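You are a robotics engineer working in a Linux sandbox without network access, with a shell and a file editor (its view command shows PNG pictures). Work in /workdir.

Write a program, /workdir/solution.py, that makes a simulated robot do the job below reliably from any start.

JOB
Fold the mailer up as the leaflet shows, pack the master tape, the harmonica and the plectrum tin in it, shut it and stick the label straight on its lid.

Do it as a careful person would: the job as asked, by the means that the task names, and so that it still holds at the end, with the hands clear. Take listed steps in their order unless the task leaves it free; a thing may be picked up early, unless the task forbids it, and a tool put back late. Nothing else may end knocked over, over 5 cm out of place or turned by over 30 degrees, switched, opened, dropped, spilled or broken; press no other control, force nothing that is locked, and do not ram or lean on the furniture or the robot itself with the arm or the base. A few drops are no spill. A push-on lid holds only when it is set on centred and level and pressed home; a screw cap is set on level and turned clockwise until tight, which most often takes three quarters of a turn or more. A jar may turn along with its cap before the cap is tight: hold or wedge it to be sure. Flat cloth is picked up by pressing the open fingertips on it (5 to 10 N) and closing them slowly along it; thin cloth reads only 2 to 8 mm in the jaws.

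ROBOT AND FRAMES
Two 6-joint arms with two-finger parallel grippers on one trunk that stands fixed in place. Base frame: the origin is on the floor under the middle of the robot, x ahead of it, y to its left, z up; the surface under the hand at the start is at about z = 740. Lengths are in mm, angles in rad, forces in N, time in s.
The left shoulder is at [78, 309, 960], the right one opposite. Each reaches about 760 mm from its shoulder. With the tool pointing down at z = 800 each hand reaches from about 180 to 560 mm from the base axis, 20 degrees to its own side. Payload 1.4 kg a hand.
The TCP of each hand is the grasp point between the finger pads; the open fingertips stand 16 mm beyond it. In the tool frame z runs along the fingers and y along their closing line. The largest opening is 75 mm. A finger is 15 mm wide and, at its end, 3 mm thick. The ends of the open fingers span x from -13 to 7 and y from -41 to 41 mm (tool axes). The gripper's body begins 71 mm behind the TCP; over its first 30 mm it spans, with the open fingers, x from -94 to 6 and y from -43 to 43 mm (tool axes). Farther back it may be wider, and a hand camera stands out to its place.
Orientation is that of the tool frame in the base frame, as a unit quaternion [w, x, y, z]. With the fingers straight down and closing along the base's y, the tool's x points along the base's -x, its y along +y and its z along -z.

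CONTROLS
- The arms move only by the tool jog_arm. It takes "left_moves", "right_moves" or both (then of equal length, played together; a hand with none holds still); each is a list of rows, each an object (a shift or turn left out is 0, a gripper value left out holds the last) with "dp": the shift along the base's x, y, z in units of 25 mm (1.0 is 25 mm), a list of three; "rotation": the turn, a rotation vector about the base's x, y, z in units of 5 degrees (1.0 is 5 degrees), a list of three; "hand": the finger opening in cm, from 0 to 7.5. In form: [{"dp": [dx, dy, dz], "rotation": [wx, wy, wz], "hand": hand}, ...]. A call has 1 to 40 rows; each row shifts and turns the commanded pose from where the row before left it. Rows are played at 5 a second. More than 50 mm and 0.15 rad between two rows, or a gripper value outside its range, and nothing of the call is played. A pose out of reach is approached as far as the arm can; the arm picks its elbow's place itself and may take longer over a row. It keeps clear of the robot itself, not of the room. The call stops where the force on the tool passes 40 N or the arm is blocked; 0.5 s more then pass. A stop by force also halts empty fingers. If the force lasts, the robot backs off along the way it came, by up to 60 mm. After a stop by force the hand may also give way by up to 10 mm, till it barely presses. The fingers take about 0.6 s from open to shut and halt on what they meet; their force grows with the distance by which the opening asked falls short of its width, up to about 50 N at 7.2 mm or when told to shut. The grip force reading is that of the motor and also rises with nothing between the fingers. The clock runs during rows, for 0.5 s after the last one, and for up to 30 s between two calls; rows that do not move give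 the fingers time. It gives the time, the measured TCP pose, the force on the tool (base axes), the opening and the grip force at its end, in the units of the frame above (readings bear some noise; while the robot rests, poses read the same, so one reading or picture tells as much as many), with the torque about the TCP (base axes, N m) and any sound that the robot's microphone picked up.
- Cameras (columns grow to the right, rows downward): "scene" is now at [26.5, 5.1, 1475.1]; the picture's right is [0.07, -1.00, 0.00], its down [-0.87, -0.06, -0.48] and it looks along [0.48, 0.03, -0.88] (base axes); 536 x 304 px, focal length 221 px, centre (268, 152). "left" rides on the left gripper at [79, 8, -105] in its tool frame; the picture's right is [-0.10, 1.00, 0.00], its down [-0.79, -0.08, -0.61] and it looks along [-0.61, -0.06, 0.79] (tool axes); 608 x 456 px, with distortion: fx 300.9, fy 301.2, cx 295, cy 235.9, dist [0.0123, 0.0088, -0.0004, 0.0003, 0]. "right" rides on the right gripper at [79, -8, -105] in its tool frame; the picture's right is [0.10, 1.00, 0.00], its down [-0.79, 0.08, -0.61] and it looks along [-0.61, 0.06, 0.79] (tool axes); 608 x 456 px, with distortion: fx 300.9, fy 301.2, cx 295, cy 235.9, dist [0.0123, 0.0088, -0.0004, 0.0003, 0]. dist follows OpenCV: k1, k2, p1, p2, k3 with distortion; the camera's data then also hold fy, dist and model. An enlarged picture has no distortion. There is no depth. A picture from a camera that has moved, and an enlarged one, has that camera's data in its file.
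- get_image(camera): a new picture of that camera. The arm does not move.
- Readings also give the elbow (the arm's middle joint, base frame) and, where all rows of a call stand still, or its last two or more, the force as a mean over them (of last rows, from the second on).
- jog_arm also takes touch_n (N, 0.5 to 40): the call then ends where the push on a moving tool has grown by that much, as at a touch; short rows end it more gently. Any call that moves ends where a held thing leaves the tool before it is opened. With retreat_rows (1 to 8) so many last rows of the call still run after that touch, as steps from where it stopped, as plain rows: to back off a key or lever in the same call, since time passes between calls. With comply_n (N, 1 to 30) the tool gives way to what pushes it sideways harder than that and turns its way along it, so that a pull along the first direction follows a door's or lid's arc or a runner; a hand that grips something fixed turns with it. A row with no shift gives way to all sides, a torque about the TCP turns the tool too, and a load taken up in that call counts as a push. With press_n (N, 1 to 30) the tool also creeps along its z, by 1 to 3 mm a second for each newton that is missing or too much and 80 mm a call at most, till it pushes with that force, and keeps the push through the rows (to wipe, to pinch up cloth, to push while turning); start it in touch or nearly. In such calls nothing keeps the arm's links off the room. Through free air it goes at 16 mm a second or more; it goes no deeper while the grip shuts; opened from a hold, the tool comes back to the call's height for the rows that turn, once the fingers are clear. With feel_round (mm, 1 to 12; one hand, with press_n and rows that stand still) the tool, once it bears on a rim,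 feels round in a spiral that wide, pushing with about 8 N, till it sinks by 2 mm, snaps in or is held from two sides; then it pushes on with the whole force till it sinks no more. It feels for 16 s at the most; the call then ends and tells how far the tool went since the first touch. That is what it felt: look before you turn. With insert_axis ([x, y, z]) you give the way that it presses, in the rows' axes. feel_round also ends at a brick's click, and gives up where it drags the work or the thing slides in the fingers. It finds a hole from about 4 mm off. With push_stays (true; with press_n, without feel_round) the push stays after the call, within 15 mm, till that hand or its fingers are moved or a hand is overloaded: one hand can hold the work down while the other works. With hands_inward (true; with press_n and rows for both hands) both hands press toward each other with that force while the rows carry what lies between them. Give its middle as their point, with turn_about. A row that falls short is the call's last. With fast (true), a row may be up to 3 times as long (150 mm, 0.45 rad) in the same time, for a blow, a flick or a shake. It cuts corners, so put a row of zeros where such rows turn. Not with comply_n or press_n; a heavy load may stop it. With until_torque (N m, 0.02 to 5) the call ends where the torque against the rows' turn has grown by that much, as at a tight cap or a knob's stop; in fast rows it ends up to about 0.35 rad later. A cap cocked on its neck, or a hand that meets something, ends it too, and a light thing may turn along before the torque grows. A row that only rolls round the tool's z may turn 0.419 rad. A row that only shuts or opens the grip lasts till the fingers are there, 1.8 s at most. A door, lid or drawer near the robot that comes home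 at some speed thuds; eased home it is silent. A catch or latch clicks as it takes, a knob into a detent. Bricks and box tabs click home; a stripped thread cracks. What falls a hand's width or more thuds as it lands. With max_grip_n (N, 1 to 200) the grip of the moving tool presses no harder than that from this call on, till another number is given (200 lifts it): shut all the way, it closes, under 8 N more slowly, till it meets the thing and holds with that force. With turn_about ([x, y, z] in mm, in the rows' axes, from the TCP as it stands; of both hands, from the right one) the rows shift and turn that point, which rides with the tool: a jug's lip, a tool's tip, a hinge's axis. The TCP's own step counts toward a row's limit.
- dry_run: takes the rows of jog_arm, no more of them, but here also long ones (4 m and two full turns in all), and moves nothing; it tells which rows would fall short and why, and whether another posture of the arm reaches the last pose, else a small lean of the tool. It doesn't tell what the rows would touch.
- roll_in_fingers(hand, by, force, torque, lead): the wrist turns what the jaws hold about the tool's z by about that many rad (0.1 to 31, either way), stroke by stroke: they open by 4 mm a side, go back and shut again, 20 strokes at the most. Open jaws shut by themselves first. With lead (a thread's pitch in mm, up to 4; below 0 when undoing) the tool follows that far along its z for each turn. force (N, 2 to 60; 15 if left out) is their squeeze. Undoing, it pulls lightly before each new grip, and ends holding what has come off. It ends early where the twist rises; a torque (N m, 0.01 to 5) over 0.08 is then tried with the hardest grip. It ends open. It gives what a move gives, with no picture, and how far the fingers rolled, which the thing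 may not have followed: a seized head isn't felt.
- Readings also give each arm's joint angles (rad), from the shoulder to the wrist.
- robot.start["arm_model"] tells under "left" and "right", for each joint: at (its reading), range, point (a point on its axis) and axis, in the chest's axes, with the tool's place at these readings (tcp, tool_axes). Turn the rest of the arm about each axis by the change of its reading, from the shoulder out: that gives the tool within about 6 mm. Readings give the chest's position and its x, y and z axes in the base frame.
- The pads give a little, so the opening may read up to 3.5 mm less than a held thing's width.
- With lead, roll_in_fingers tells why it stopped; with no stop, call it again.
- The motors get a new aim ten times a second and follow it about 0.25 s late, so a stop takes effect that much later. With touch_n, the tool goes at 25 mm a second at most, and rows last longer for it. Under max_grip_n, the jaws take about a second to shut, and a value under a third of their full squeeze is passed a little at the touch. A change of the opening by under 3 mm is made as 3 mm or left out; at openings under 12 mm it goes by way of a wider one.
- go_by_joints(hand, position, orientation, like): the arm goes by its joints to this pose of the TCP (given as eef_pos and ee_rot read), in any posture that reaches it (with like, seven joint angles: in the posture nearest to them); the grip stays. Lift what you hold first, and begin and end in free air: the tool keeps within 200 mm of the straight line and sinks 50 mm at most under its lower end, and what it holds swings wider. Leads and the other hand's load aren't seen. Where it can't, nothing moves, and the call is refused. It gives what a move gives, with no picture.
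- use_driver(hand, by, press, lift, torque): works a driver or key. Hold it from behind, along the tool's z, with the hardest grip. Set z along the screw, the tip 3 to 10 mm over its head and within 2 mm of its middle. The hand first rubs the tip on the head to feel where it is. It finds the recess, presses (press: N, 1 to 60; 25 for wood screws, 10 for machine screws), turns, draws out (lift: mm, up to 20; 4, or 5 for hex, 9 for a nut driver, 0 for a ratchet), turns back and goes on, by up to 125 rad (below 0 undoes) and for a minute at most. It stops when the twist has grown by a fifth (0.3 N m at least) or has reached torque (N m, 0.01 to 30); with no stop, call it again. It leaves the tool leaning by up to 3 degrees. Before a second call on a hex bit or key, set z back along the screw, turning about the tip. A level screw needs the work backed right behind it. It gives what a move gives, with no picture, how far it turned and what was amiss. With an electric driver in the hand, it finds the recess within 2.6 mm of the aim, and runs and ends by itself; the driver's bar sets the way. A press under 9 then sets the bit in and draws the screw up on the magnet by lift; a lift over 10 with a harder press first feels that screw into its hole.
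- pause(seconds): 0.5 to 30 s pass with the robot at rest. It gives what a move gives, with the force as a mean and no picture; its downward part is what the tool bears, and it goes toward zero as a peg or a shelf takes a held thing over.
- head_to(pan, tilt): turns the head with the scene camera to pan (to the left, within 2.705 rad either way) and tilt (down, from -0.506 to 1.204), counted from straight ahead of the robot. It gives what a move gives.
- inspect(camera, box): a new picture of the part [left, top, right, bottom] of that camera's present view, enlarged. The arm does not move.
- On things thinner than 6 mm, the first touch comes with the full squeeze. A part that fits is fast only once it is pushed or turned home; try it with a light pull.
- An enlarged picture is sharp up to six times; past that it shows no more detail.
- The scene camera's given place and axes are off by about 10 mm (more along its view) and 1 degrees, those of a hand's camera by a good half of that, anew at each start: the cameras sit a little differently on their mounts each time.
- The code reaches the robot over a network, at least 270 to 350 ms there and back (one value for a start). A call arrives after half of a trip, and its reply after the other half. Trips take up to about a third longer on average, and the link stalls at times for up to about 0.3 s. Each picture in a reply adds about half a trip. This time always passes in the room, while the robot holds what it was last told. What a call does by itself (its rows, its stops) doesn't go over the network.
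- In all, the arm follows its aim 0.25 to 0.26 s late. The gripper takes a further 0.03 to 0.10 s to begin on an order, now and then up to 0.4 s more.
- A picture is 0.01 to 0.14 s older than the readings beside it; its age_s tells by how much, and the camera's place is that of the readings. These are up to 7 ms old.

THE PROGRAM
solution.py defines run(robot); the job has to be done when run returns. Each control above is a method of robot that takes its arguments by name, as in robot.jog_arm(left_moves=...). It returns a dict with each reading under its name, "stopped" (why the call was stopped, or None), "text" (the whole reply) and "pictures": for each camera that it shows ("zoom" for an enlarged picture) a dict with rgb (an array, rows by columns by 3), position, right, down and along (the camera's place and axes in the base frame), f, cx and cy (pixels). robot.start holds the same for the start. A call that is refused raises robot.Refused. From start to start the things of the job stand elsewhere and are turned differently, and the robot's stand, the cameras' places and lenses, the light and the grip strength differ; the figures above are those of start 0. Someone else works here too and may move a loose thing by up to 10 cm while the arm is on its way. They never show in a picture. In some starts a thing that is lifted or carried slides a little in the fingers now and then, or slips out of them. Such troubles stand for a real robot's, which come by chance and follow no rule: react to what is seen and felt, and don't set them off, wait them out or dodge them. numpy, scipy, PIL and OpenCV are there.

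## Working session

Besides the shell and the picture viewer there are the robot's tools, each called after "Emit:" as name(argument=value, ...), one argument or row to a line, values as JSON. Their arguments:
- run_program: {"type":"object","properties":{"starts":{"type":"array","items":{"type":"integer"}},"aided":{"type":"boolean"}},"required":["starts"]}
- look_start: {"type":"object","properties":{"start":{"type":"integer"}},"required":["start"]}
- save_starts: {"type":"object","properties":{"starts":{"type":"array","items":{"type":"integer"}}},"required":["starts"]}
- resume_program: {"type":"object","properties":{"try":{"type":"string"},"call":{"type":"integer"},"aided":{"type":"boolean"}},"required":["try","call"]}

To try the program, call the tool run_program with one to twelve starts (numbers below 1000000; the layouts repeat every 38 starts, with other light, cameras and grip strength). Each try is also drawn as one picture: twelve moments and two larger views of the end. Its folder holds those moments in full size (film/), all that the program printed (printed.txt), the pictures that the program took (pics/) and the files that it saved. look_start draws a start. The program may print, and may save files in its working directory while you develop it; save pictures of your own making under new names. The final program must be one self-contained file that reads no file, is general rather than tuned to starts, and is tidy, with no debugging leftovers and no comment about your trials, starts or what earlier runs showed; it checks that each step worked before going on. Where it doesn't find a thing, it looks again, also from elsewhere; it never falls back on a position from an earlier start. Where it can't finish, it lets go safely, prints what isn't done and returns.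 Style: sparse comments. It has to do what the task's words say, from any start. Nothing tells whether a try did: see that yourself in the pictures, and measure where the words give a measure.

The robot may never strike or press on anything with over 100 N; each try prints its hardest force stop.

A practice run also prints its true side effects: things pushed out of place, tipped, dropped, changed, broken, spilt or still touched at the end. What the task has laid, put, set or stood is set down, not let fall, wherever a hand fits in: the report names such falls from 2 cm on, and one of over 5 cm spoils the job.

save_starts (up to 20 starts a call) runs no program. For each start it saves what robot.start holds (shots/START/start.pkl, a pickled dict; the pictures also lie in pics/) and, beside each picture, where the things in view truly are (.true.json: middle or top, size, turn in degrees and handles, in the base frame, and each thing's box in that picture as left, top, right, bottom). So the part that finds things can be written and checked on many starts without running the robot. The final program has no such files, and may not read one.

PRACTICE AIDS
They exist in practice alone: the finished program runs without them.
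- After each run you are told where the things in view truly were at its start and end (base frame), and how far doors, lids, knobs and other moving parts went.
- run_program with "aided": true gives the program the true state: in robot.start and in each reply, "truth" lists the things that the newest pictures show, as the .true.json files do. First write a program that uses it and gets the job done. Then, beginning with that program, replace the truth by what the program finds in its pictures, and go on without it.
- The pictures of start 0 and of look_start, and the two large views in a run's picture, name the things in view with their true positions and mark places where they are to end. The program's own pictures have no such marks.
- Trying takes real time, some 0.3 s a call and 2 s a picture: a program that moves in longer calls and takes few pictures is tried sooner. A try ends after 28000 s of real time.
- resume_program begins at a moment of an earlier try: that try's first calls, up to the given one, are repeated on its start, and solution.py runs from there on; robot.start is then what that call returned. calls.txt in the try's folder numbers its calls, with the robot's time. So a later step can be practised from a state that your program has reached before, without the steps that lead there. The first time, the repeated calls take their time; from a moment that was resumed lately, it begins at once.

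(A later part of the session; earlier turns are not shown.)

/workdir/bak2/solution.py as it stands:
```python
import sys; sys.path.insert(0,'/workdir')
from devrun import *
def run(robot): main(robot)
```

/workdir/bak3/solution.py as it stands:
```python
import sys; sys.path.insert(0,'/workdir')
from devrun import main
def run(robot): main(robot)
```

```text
truly, at the start (base frame, mm): mailer middle [366.0, 87.0, 741.0], turned -180.0 degrees; master tape middle [346.0, -312.0, 752.0], turned -99.0 degrees; mailer inside top [366.0, 83.0, 743.0], turned -180.0 degrees; harmonica middle [440.0, -333.0, 753.0], turned -106.0 degrees; plectrum tin middle [525.0, -352.0, 752.0], turned -96.0 degrees; label middle [439.0, 303.0, 815.0], turned -72.0 degrees; mailer tuck flap middle [367.0, -182.0, 741.0], turned to -0.0 degrees (shut 90.0, open 0.0); mailer lid middle [367.0, -95.0, 741.0], turned to -0.0 degrees (shut 90.0, open 0.0); mailer right lid wing middle [268.0, -95.0, 741.0], turned to 0.0 degrees (shut 90.0, open 0.0); mailer right outer wall middle [247.0, 87.0, 741.0], turned to -0.0 degrees (shut 90.0, open 0.0); mailer right wall top middle [209.0, 87.0, 741.0], turned to -0.0 degrees (shut 90.0, open 0.0); mailer left lid wing middle [465.0, -95.0, 741.0], turned to 0.0 degrees (shut 90.0, open 0.0); mailer right back ear middle [261.0, -4.0, 741.0], turned to 0.0 degrees (shut 90.0, open 0.0); mailer right inner wall middle [170.0, 87.0, 741.0], turned to -0.0 degrees (shut 90.0, open 0.0); mailer right front ear middle [261.0, 178.0, 741.0], turned to -0.0 degrees (shut 90.0, open 0.0); mailer back wall middle [367.0, -5.0, 741.0], turned to -0.0 degrees (shut 90.0, open 0.0)
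truly, at the end (base frame, mm): mailer middle [404.0, -27.0, 741.0], turned -92.0 degrees; label middle [407.0, -49.0, 812.0], turned -92.0 degrees; mailer right wall top middle [401.0, -107.0, 813.0], turned to 77.5 degrees (shut 90.0, open 0.0); mailer right front ear middle [370.0, -105.0, 776.0], turned to 89.9 degrees (shut 90.0, open 0.0); purple post tray middle [425.0, -338.0, 746.0], turned -104.0 degrees; label feeder middle [475.0, 315.0, 777.0], turned -72.0 degrees; mailer right outer wall middle [401.0, -110.0, 777.0], turned to 89.7 degrees (shut 90.0, open 0.0); mailer right inner wall middle [401.0, -103.0, 779.0], turned to 101.8 degrees (shut 90.0, open 0.0); mailer right lid wing middle [404.0, -94.0, 784.0], turned to 100.0 degrees (shut 90.0, open 0.0); mailer left wall top middle [408.0, 53.0, 813.0], turned to 84.6 degrees (shut 90.0, open 0.0); mailer left front ear middle [376.0, 54.0, 776.0], turned to 89.5 degrees (shut 90.0, open 0.0); mailer left outer wall middle [408.0, 57.0, 777.0], turned to 89.6 degrees (shut 90.0, open 0.0); mailer left inner wall middle [408.0, 49.0, 778.0], turned to 94.8 degrees (shut 90.0, open 0.0); mailer left lid wing middle [409.0, 43.0, 784.0], turned to 94.9 degrees (shut 90.0, open 0.0); mailer lid middle [405.0, -27.0, 810.0], turned to 91.5 degrees (shut 90.0, open 0.0); mailer front wall middle [348.0, -25.0, 777.0], turned to 89.4 degrees (shut 90.0, open 0.0)
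truly, parts that move: mailer tuck flap turns from 90 (shut) to 0 (open) degrees: -0 at the start, -1.3 to 114.4 on the way, 88.2 at the end; mailer lid turns from 90 (shut) to 0 (open) degrees: -0 at the start, -7.7 to 91.5 on the way, 91.5 at the end; mailer right lid wing turns from 90 (shut) to 0 (open) degrees: 0 at the start, 0 to 172 on the way, 100 at the end; mailer right outer wall turns from 90 (shut) to 0 (open) degrees: -0 at the start, -0 to 90.4 on the way, 89.7 at the end; mailer right wall top turns from 90 (shut) to 0 (open) degrees: -0 at the start, -0 to 79.6 on the way, 77.5 at the end; mailer left lid wing turns from 90 (shut) to 0 (open) degrees: 0 at the start, 0 to 163.2 on the way, 94.9 at the end; mailer right back ear turns from 90 (shut) to 0 (open) degrees: 0 at the start, -12.6 to 149.9 on the way, 89.5 at the end; mailer right inner wall turns from 90 (shut) to 0 (open) degrees: -0 at the start, -0 to 115.7 on the way, 101.8 at the end
The mailer is folded, packed, shut and labelled.
```

```bash
cd /workdir; cmp final.py solution.py && echo same; ls; ls runs | tail -15; wc -l *.py | tail -50
```

```text
same
__pycache__
an1.pkl
an1.py
an10.py
an11.py
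an12.py
an2.py
an3.py
an4.py
an5.py
an6.py
an7.py
an8.py
an9.py
arm.py
b1.py
b2.py
bak1
bak2
bak3
bak4
bak5
bak6
bak7
build.py
c1.py
c2.py
c3.py
c4.py
c5.py
cal.py
check.py
d1.py
d2.py
d3.py
d4.py
d5.py
dev.py
dev2.py
devrun.py
draw.py
ed.py
ends.sh
f1.py
f2.py
f3.py
fake.py
final.py
foot.py
geo.py
job.py
kin.py
label.py
layouts.py
lg.sh
lid.py
model.py
mont.py
o1.txt
o2.txt
opt.py
p1.py
p2.py
p3.py
p4.py
p5.py
pack.py
pics
plan.py
r1.py
recs.py
rect.py
rig.py
room.py
rr.py
runs
see.py
shots
solution.py
start0
start21.py
sv.py
t1.py
t2.py
t3.py
t4.py
t5.py
t6.py
t7.py
task.py
tv.py
view
w1.py
w2.py
w3.py
w4.py
w5.py
w6.py
w7.py
w8.py
x1.py
x2.py
x3.py
z1.py
z2.py
z3.py
083_start95
083_start99
084_start108
085_start114
085_start115
085_start116
085_start117
085_start118
085_start119
085_start120
085_start121
085_start122
085_start123
085_start124
085_start125
    22 geo.py
   301 job.py
    95 kin.py
    99 label.py
    26 layouts.py
   116 lid.py
   215 model.py
    19 mont.py
    16 opt.py
    25 p1.py
     7 p2.py
    23 p3.py
    13 p4.py
    18 p5.py
   134 pack.py
   198 plan.py
    10 r1.py
     6 recs.py
    23 rect.py
   252 rig.py
   108 room.py
     6 rr.py
    69 see.py
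  2216 solution.py
     6 start21.py
    10 sv.py
    18 t1.py
    25 t2.py
    11 t3.py
    11 t4.py
     8 t5.py
    15 t6.py
    15 t7.py
   307 task.py
     7 tv.py
    19 w1.py
    25 w2.py
    24 w3.py
    29 w4.py
    15 w5.py
    13 w6.py
    26 w7.py
    10 w8.py
    37 x1.py
    31 x2.py
    12 x3.py
     9 z1.py
    12 z2.py
    12 z3.py
  8129 total
```

View /workdir/runs/085_start122/film.png

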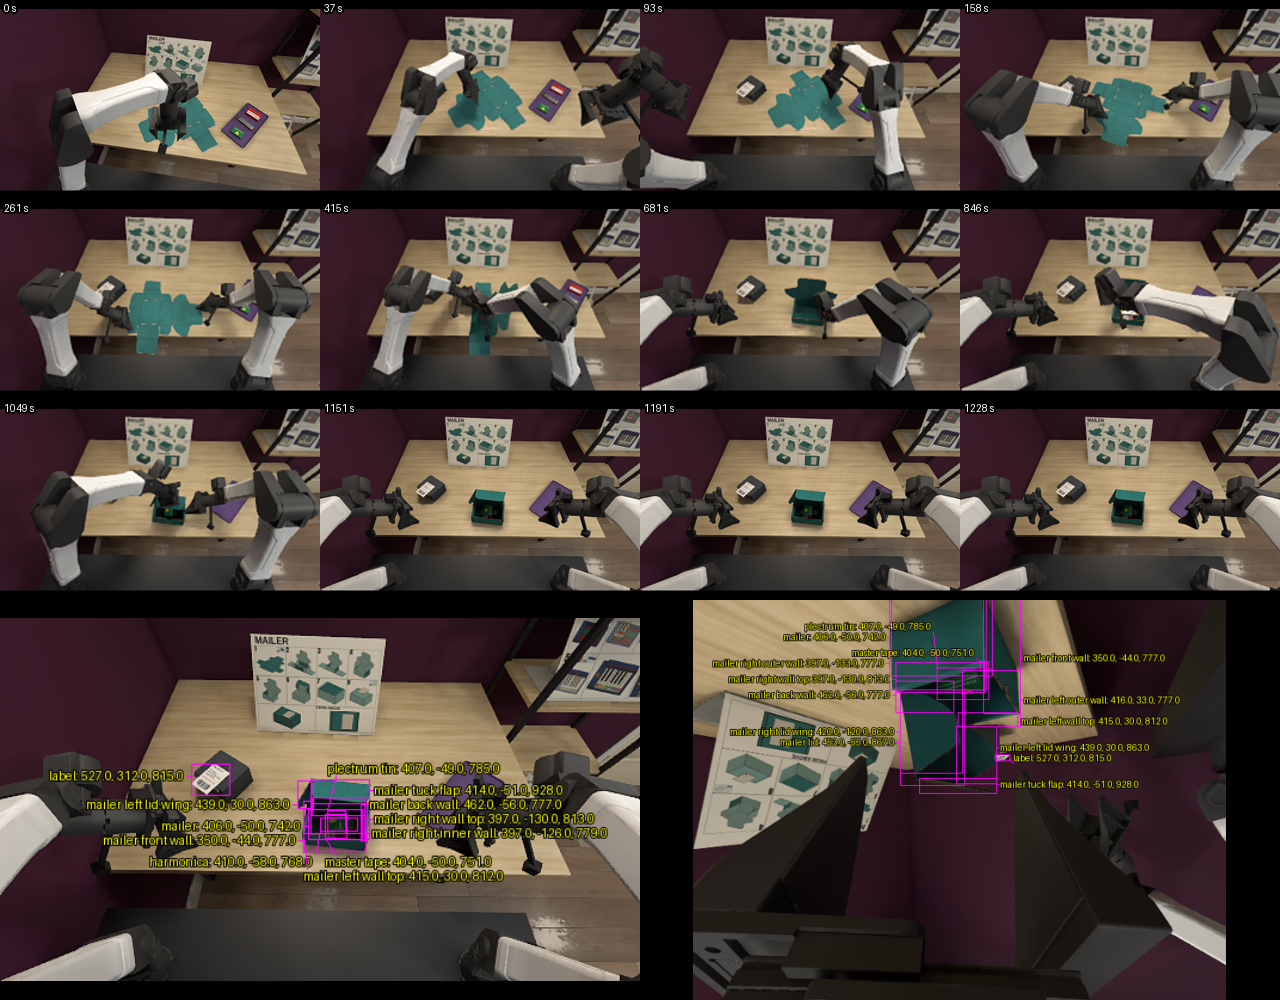

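View /workdir/runs/085_start116/film.png

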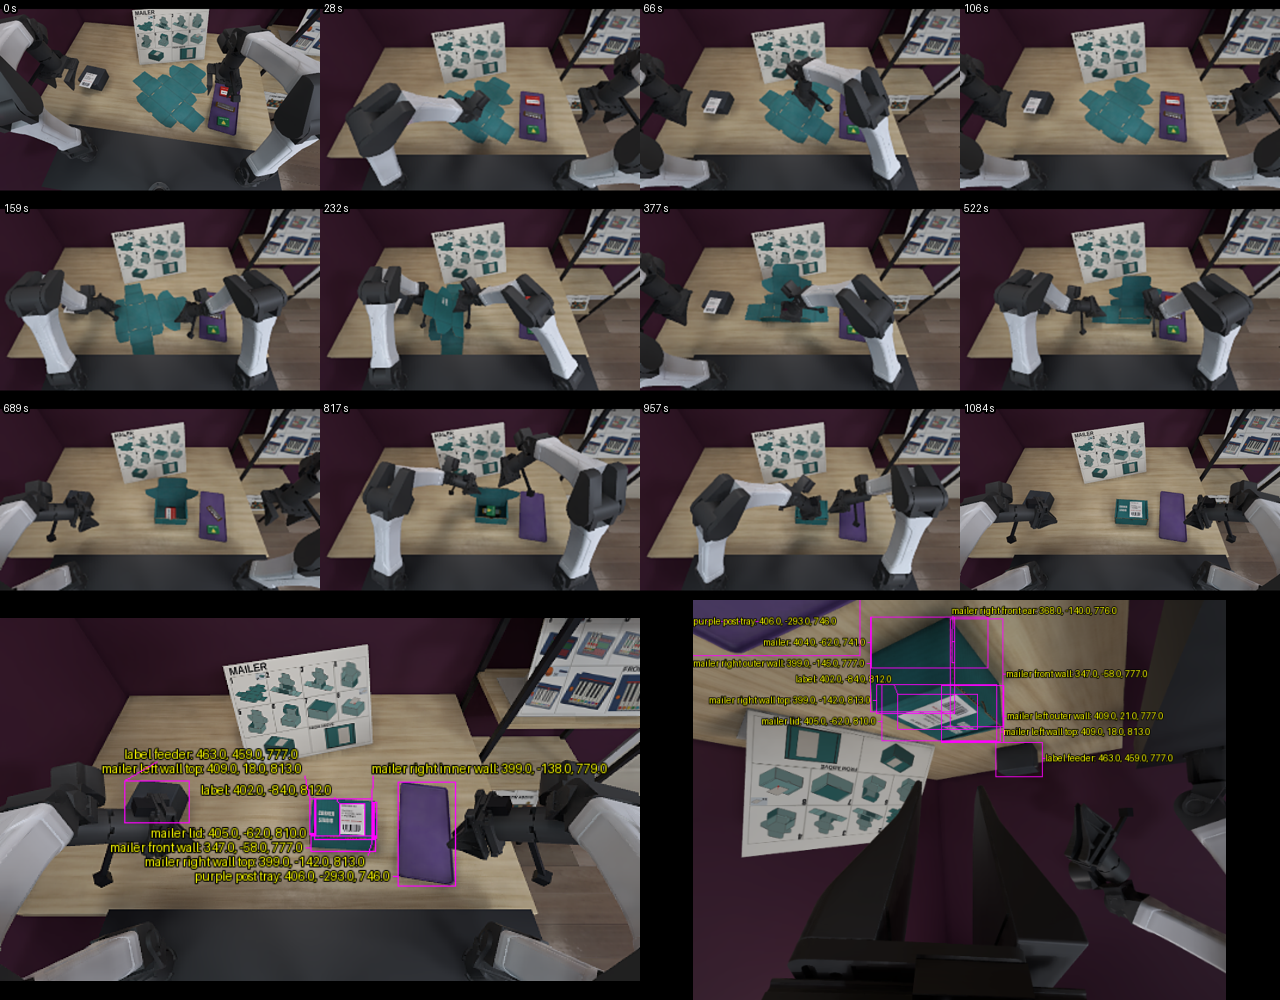

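```bash
cd /workdir; ls runs/085_start116 runs/085_start116/film; cat runs/085_start122/printed.txt
```

```text
runs/085_start116:
calls.txt
film
film.png
pics
printed.txt
solution.py

runs/085_start116/film:
00_0s.png
01_28s.png
02_66s.png
03_106s.png
04_159s.png
05_232s.png
06_377s.png
07_522s.png
08_689s.png
09_817s.png
10_957s.png
11_1084s.png
Trouble: the left hand was held off its way
Trouble: the left hand was held off its way
Trouble: the mailer could not be made out
Trouble: the mailer could not be made out
Trouble: the mailer could not be made out
Trouble: the mailer could not be made out
Trouble: the mailer could not be made out
Not done: shut the lid, stick the label on
```

```bash
cd /workdir; cat job.py
```

```text
from label import *
from contextlib import suppress
from functools import partial

HEAD_POSES = ((0, 1.), (.4, .9), (-.4, .9))


def find(rig, m, thing, z, near=None):
    """Look for a thing outside the mailer: near a place, over the whole table from the head, then from the hands."""
    for eye in (None,) * (near is not None) + HEAD_POSES + tuple(rig.arms):
        if eye in rig.arms:
            go(rig, m, eye, viewing_pose((430, 260 * eye.side, TABLE), 330, hand_axes(eye, -10, -20)), 0, rest=1)
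            view = masked(rig.look(eye.hand), m)
            near, reach = search(view, thing, z, (430, 260 * eye.side), 300)[0][:3, 3], 30
        else:
            near, reach = (search(masked(rig.turn_head(*eye), m), thing, z, MIDDLE, 550)[0][:3, 3], 30) if eye else (near, 140)
            size = reach + max(thing.size) / 2
            view = masked(rig.zoom((*near[:2], z) + block((-size, size), (-size, size), (0,)), 4), m)
        if eye in HEAD_POSES[1:]:
            rig.turn_head(*HEAD_POSES[0])
        T, found = spot(view, thing, z, near, reach)
        log('find', [rig.truth.get(thing.name, {}).get(k) for k in ('centre', 'yaw')])
        if found:
            return T
    raise Failed('the %s was not found' % thing.name)


def find_blank(rig, m):
    for head in HEAD_POSES:
        m.T = level(*MIDDLE, 0)
        if seek(rig.turn_head(*head), m, 350, 180) > .4 and calibrate_head(rig, m):
            return rig.turn_head(*HEAD_POSES[0])
    raise Failed('the mailer was not found')


def look_round(rig, m):
    rig.swing({a: park_pose(a) for a in rig.arms}, grip={a: 75 for a in rig.arms}, rest=2)
    survey(rig, find_blank(rig, m))
    log('table', rig.table[1] + MIDDLE, rig.table[2] + MIDDLE, 'leaflet', rig.things['leaflet'][:, 0].min(initial=9e3))
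    note_tray(rig, find(rig, m, TRAY, TABLE + 8))
    note_label(rig, find(rig, m, LABEL, TABLE + 75))
    for a in rig.arms:
        sight_fingers(rig, a)
        for _ in range(3):
            if calibrate_arm(rig, m, a) & (locate(rig, m, hands=()) < 6):
                break
        else:
            raise Failed('the %s hand could not see the blank well enough' % a.hand)


def find_tray(rig, m):
    go(rig, m, rig.right, park_pose(rig.right), 75, rest=1)
    note_tray(rig, find(rig, m, TRAY, TABLE + 8, rig.tray[:3, 3]))


def roomy_place(rig, m, options, *steps):
    """Where the mailer should stand for these steps; if it is cramped there or on the way, the tray is first pulled aside."""
    goal, room = place_for(rig, m, options, *steps)
    tray = cKDTree(rig.things['tray'])
    passing = min(tray.query(Mailer(T, m.angles).cloud())[0].min() for T in slide_path(rig, m, goal))
    log('passing', passing)
    if min(room, passing + 4) > 14 or rig.tray_home is not None:
        return goal, room
    if rig.right.contact is RAIL:
        leave_wall(rig, m, rig.right)
    find_tray(rig, m)
    plan, room = plan_tray(rig, m, tray_shifts(rig, range(-90, 61, 30), range(-130, -69, 20), (0, -130)))
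    log('aside', (plan[1] - rig.tray)[:2, 3], room)
    pull_tray(rig, m, *plan)
    find_tray(rig, m)
    return place_for(rig, m, options, *steps)


def bring(rig, m, mover, options, *steps):
    """Move the mailer until there is room round it for these steps."""
    goal, best = roomy_place(rig, m, options, *steps)
    for _ in range(12):
        if mover is slide_by_floor:
            goal = level(*goal[:2, 3], yaw_of(m.T))
        shift, turn = gap(m.T, goal)
        if shift < 50 and turn < 9 and (shift < 8 and turn < 3 or place_for(rig, m, [(0, m.T)], *steps)[1] > min(best, 22) - 5):
            return
        mover(rig, m, goal)
    raise Failed('the mailer could not be slid into place')


def check_folds(rig, m, *names):
    """Stand back and see whether these panels stay folded."""
    stand_by(rig, m)
    free = {'back': 8 * ('front' in names), 'lid': 8, **dict.fromkeys(names, 15)}
    locate(rig, m, {n: s for n, s in free.items() if s}, rivals=[{n: 0} for n in names])
    if min(m.angles[n] for n in names) < 45:
        raise Failed('a panel did not stay folded')


def back_wall(rig, m):
    if m.angles.get('back', 0) < 10:
        bring(rig, m, slide_blank, places(408, 71, 179), fold_back_wall)
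    fold_back_wall(rig, m)
    check_folds(rig, m, 'back')


def front_wall(rig, m):
    bring(rig, m, slide_by_floor, places(408, 31, yaw_of(m.T), (0,)), fold_front_wall)
    fold_front_wall(rig, m)
    check_folds(rig, m, 'front')


def right_work(rig, m):
    L, R = rig.arms
    hold_front(rig, m, L, 16)
    fold_ears(rig, m, R)
    if side_angles(m, R)[0] < 20:
        straighten_back(rig, m, R)
    make_side_wall(rig, m, R)
    release(rig, L, 36, 55)
    stand_by(rig, m, L)


def right_wall(rig, m):
    def turn_round(rig, m, goal):
        go(rig, m, rig.left, park_pose(rig.left))
        carry(rig, m, slide_path(rig, m, goal))
        stand_by(rig, m)
        locate(rig, m, dict(back=8, lid=5, front=5), (12, 12, 6))
    if 'right' not in m.latched:
        bring(rig, m, turn_round, places(430, -3, -91), right_work)
        right_work(rig, m)


def left_work(rig, m):
    L = rig.left
    fold_ears(rig, m, L)
    make_side_wall(rig, m, L)
    leave_wall(rig, m, L)


def left_wall(rig, m):
    L, R = rig.arms
    if 'left' not in m.latched:
        shift_by_wall(rig, m, R, roomy_place(rig, m, places(420, -75, -92), left_work)[0])
        locate(rig, m, hands=(), least=.3)
        left_work(rig, m)
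        stand_by(rig, m, L)
    m.angles.update(front=88, back=88)
    things = np.vstack([obstacles(rig), tray_solid(rig.tray if rig.tray_home is None else rig.tray_home)])
    shift_by_wall(rig, m, R, place_for(rig, m, places(433, -93, -92), fold_right_flaps, fold_left_wing, shut_mailer, things=things)[0])
    leave_wall(rig, m, R)
    stand_by(rig, m, R)
    locate(rig, m, dict(lid=8))


def pack_thing(thing, rig, m):
    find_tray(rig, m)
    shows = shows_inside(rig, m, thing)
    if shows < rig.empty.setdefault(thing.name, shows) + .2:
        pick(rig, m, thing, find(rig, m, thing, LYING, rig.tray[:3, 3]))
        put_in(rig, m, thing)
        go(rig, m, rig.right, park_pose(rig.right), 75, rest=1)
        locate(rig, m, hands=('left',))
        if shows_inside(rig, m, thing) < shows + .08:
            raise Failed('the %s does not show in the mailer' % thing.name)
    m.contents.append(thing)


def return_tray(rig, m):
    for _ in range(3):
        if rig.tray_home is None:
            return
        find_tray(rig, m)
        home = rig.tray_home @ level(0, 0, 180 * (rig.tray_home[:3, 0] @ rig.tray[:3, 0] < 0), 0)
        if np.all(np.array(gap(home, rig.tray)) < (20, 10)):
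            return stand_by(rig, m)
        pull_tray(rig, m, *plan_tray(rig, m, [(0, home)])[0])
    raise Failed('the tray is not back in its place')


def fold_right_flaps(rig, m):
    L, R = rig.arms
    pinch_lid(rig, m)
    if m.angles.get('tuck', 0) < 45:
        fold_tuck(rig, m)
    if m.angles.get('wingR', 0) < 45:
        fold_wing(rig, m, R, 0)
    release(rig, L, 45, 95)


def fold_left_wing(rig, m):
    L, R = rig.arms
    hold_front(rig, m, R, 6)
    fold_wing(rig, m, L, 13)
    release(rig, R, 36, 55)


def right_flaps(rig, m):
    stand_by(rig, m)
    locate(rig, m, dict(lid=8))
    fold_right_flaps(rig, m)
    check_folds(rig, m, 'tuck', 'wingR')


def left_flap(rig, m):
    fold_left_wing(rig, m)
    check_folds(rig, m, 'wingL')


def shut_mailer(rig, m):
    R = rig.right
    hold_wall_top(rig, m, R)
    shut_lid(rig, m)
    let_go(rig, R, raised(R.aim, 50))


def shut(rig, m):
    room = place_for(rig, m, [(0, m.T)], shut_mailer)[1]
    if room < 12:
        goal, better = place_for(rig, m, places(433, -93, -92), shut_mailer)
        if better > room + 5:
            carry(rig, m, [goal])
            stand_by(rig, m)
            locate(rig, m, dict(lid=8), (12, 12, 6))
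    shut_mailer(rig, m)
    stand_by(rig, m)
    locate(rig, m, dict(lid=8), rivals=[dict(lid=72, tuck=103), dict(tuck=62), dict(lid=50, tuck=62), dict(lid=15, tuck=62)])
    if min(m.angles['lid'], m.angles['tuck']) < 80:
        raise Failed('the lid did not stay shut')


def stick_label(rig, m):
    L, R = rig.arms
    if label_on_lid(rig, m) is None:
        go(rig, m, L, park_pose(L), rest=1)
        note_label(rig, find(rig, m, LABEL, TABLE + 75, rig.label[:3, 3]))
        grasp, up, down = plan_label(rig, m)
        take_label(rig, m, grasp, up)
        locate(rig, m, hands=('right',))
        go(rig, m, R, park_pose(R))
        lay_label(rig, m, grasp, down)
    press_label(rig, m)
    stand_by(rig, m)
    locate(rig, m)
    T = label_on_lid(rig, m)
    if T is None or abs(wrap(yaw_of(T), 180)) > 5:
        raise Failed('the label is not straight on the lid')


STEPS = {'look round': look_round, 'fold the back wall up': back_wall, 'fold the front wall up': front_wall,
         'make the right wall': right_wall, 'make the left wall': left_wall,
         **{'pack the ' + thing.name: partial(pack_thing, thing) for thing in (TAPE, HARMONICA, TIN)}, 'put the tray back': return_tray,
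         'fold the tuck flap and the right wing': right_flaps, 'fold the left wing': left_flap, 'shut the lid': shut,
         'stick the label on': stick_label}


def get_clear(rig, m):
    """Put back what a hand carries and draw the hands away, the one that holds the mailer last."""
    for a in (rig.working, rig.arms[rig.working is rig.left]):
        with suppress(Failed):
            if len(a.load) and (a is rig.left or a.opening > 10):
                go(rig, m, a, raised(a.source, 45))
                rig.move({a: a.source}, speed=8, rest=1)
        on_wall = a.contact is RAIL or m.doubts and a is rig.working
        opening = min(a.opening + (60 if on_wall else 25), 75) if len(a.load) or a.opening > .8 else 0
        a.load, a.contact = a.load[:0], TIP
        with suppress(Failed):
            rig.move({a: a.at}, push={a: 0 * UP}, grip={a: opening}, rest=3, max_grip_n=200)
        with suppress(Failed):
            if cKDTree(np.vstack([m.cloud(), obstacles(rig)])).query(apply(a.at, hand_points(round(a.opening))))[0].min() < 30:
                rig.move({a: raised(backed(a.aim, 55), 25)}, speed=12)
    for a in rig.arms:
        with suppress(Failed):
            stand_by(rig, m, a)


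def look_again(rig, m, from_afar):
    for a in rig.arms * from_afar:
        go(rig, m, a, park_pose(a), rest=1)
    locate(rig, m, {name: 10 for doubt in m.doubts for name in doubt}, (15, 15, 6), rivals=m.doubts)
    m.doubts = []


def attempt(rig, m, step):
    for again in range(7):
        try:
            if again and step is not look_round:
                look_again(rig, m, again % 2 == 0)
            step(rig, m)
            return True
        except Exception as trouble:
            print('Trouble:', trouble)
            log('FAILED', trouble, [f'{x.name}:{x.lineno}' for x in __import__('traceback').extract_tb(trouble.__traceback__)[1:]], rig.angles())
            get_clear(rig, m)
    return False


def run(robot):
    rig, m, left = Rig(robot), Mailer(level(*MIDDLE, 0)), list(STEPS)
    while left and attempt(rig, m, STEPS[left[0]]):
        left.pop(0)
    if 'put the tray back' in left[1:] and attempt(rig, m, return_tray):
        left.remove('put the tray back')
    print('Not done: ' + ', '.join(left) if left else 'The mailer is folded, packed, shut and labelled.')
```

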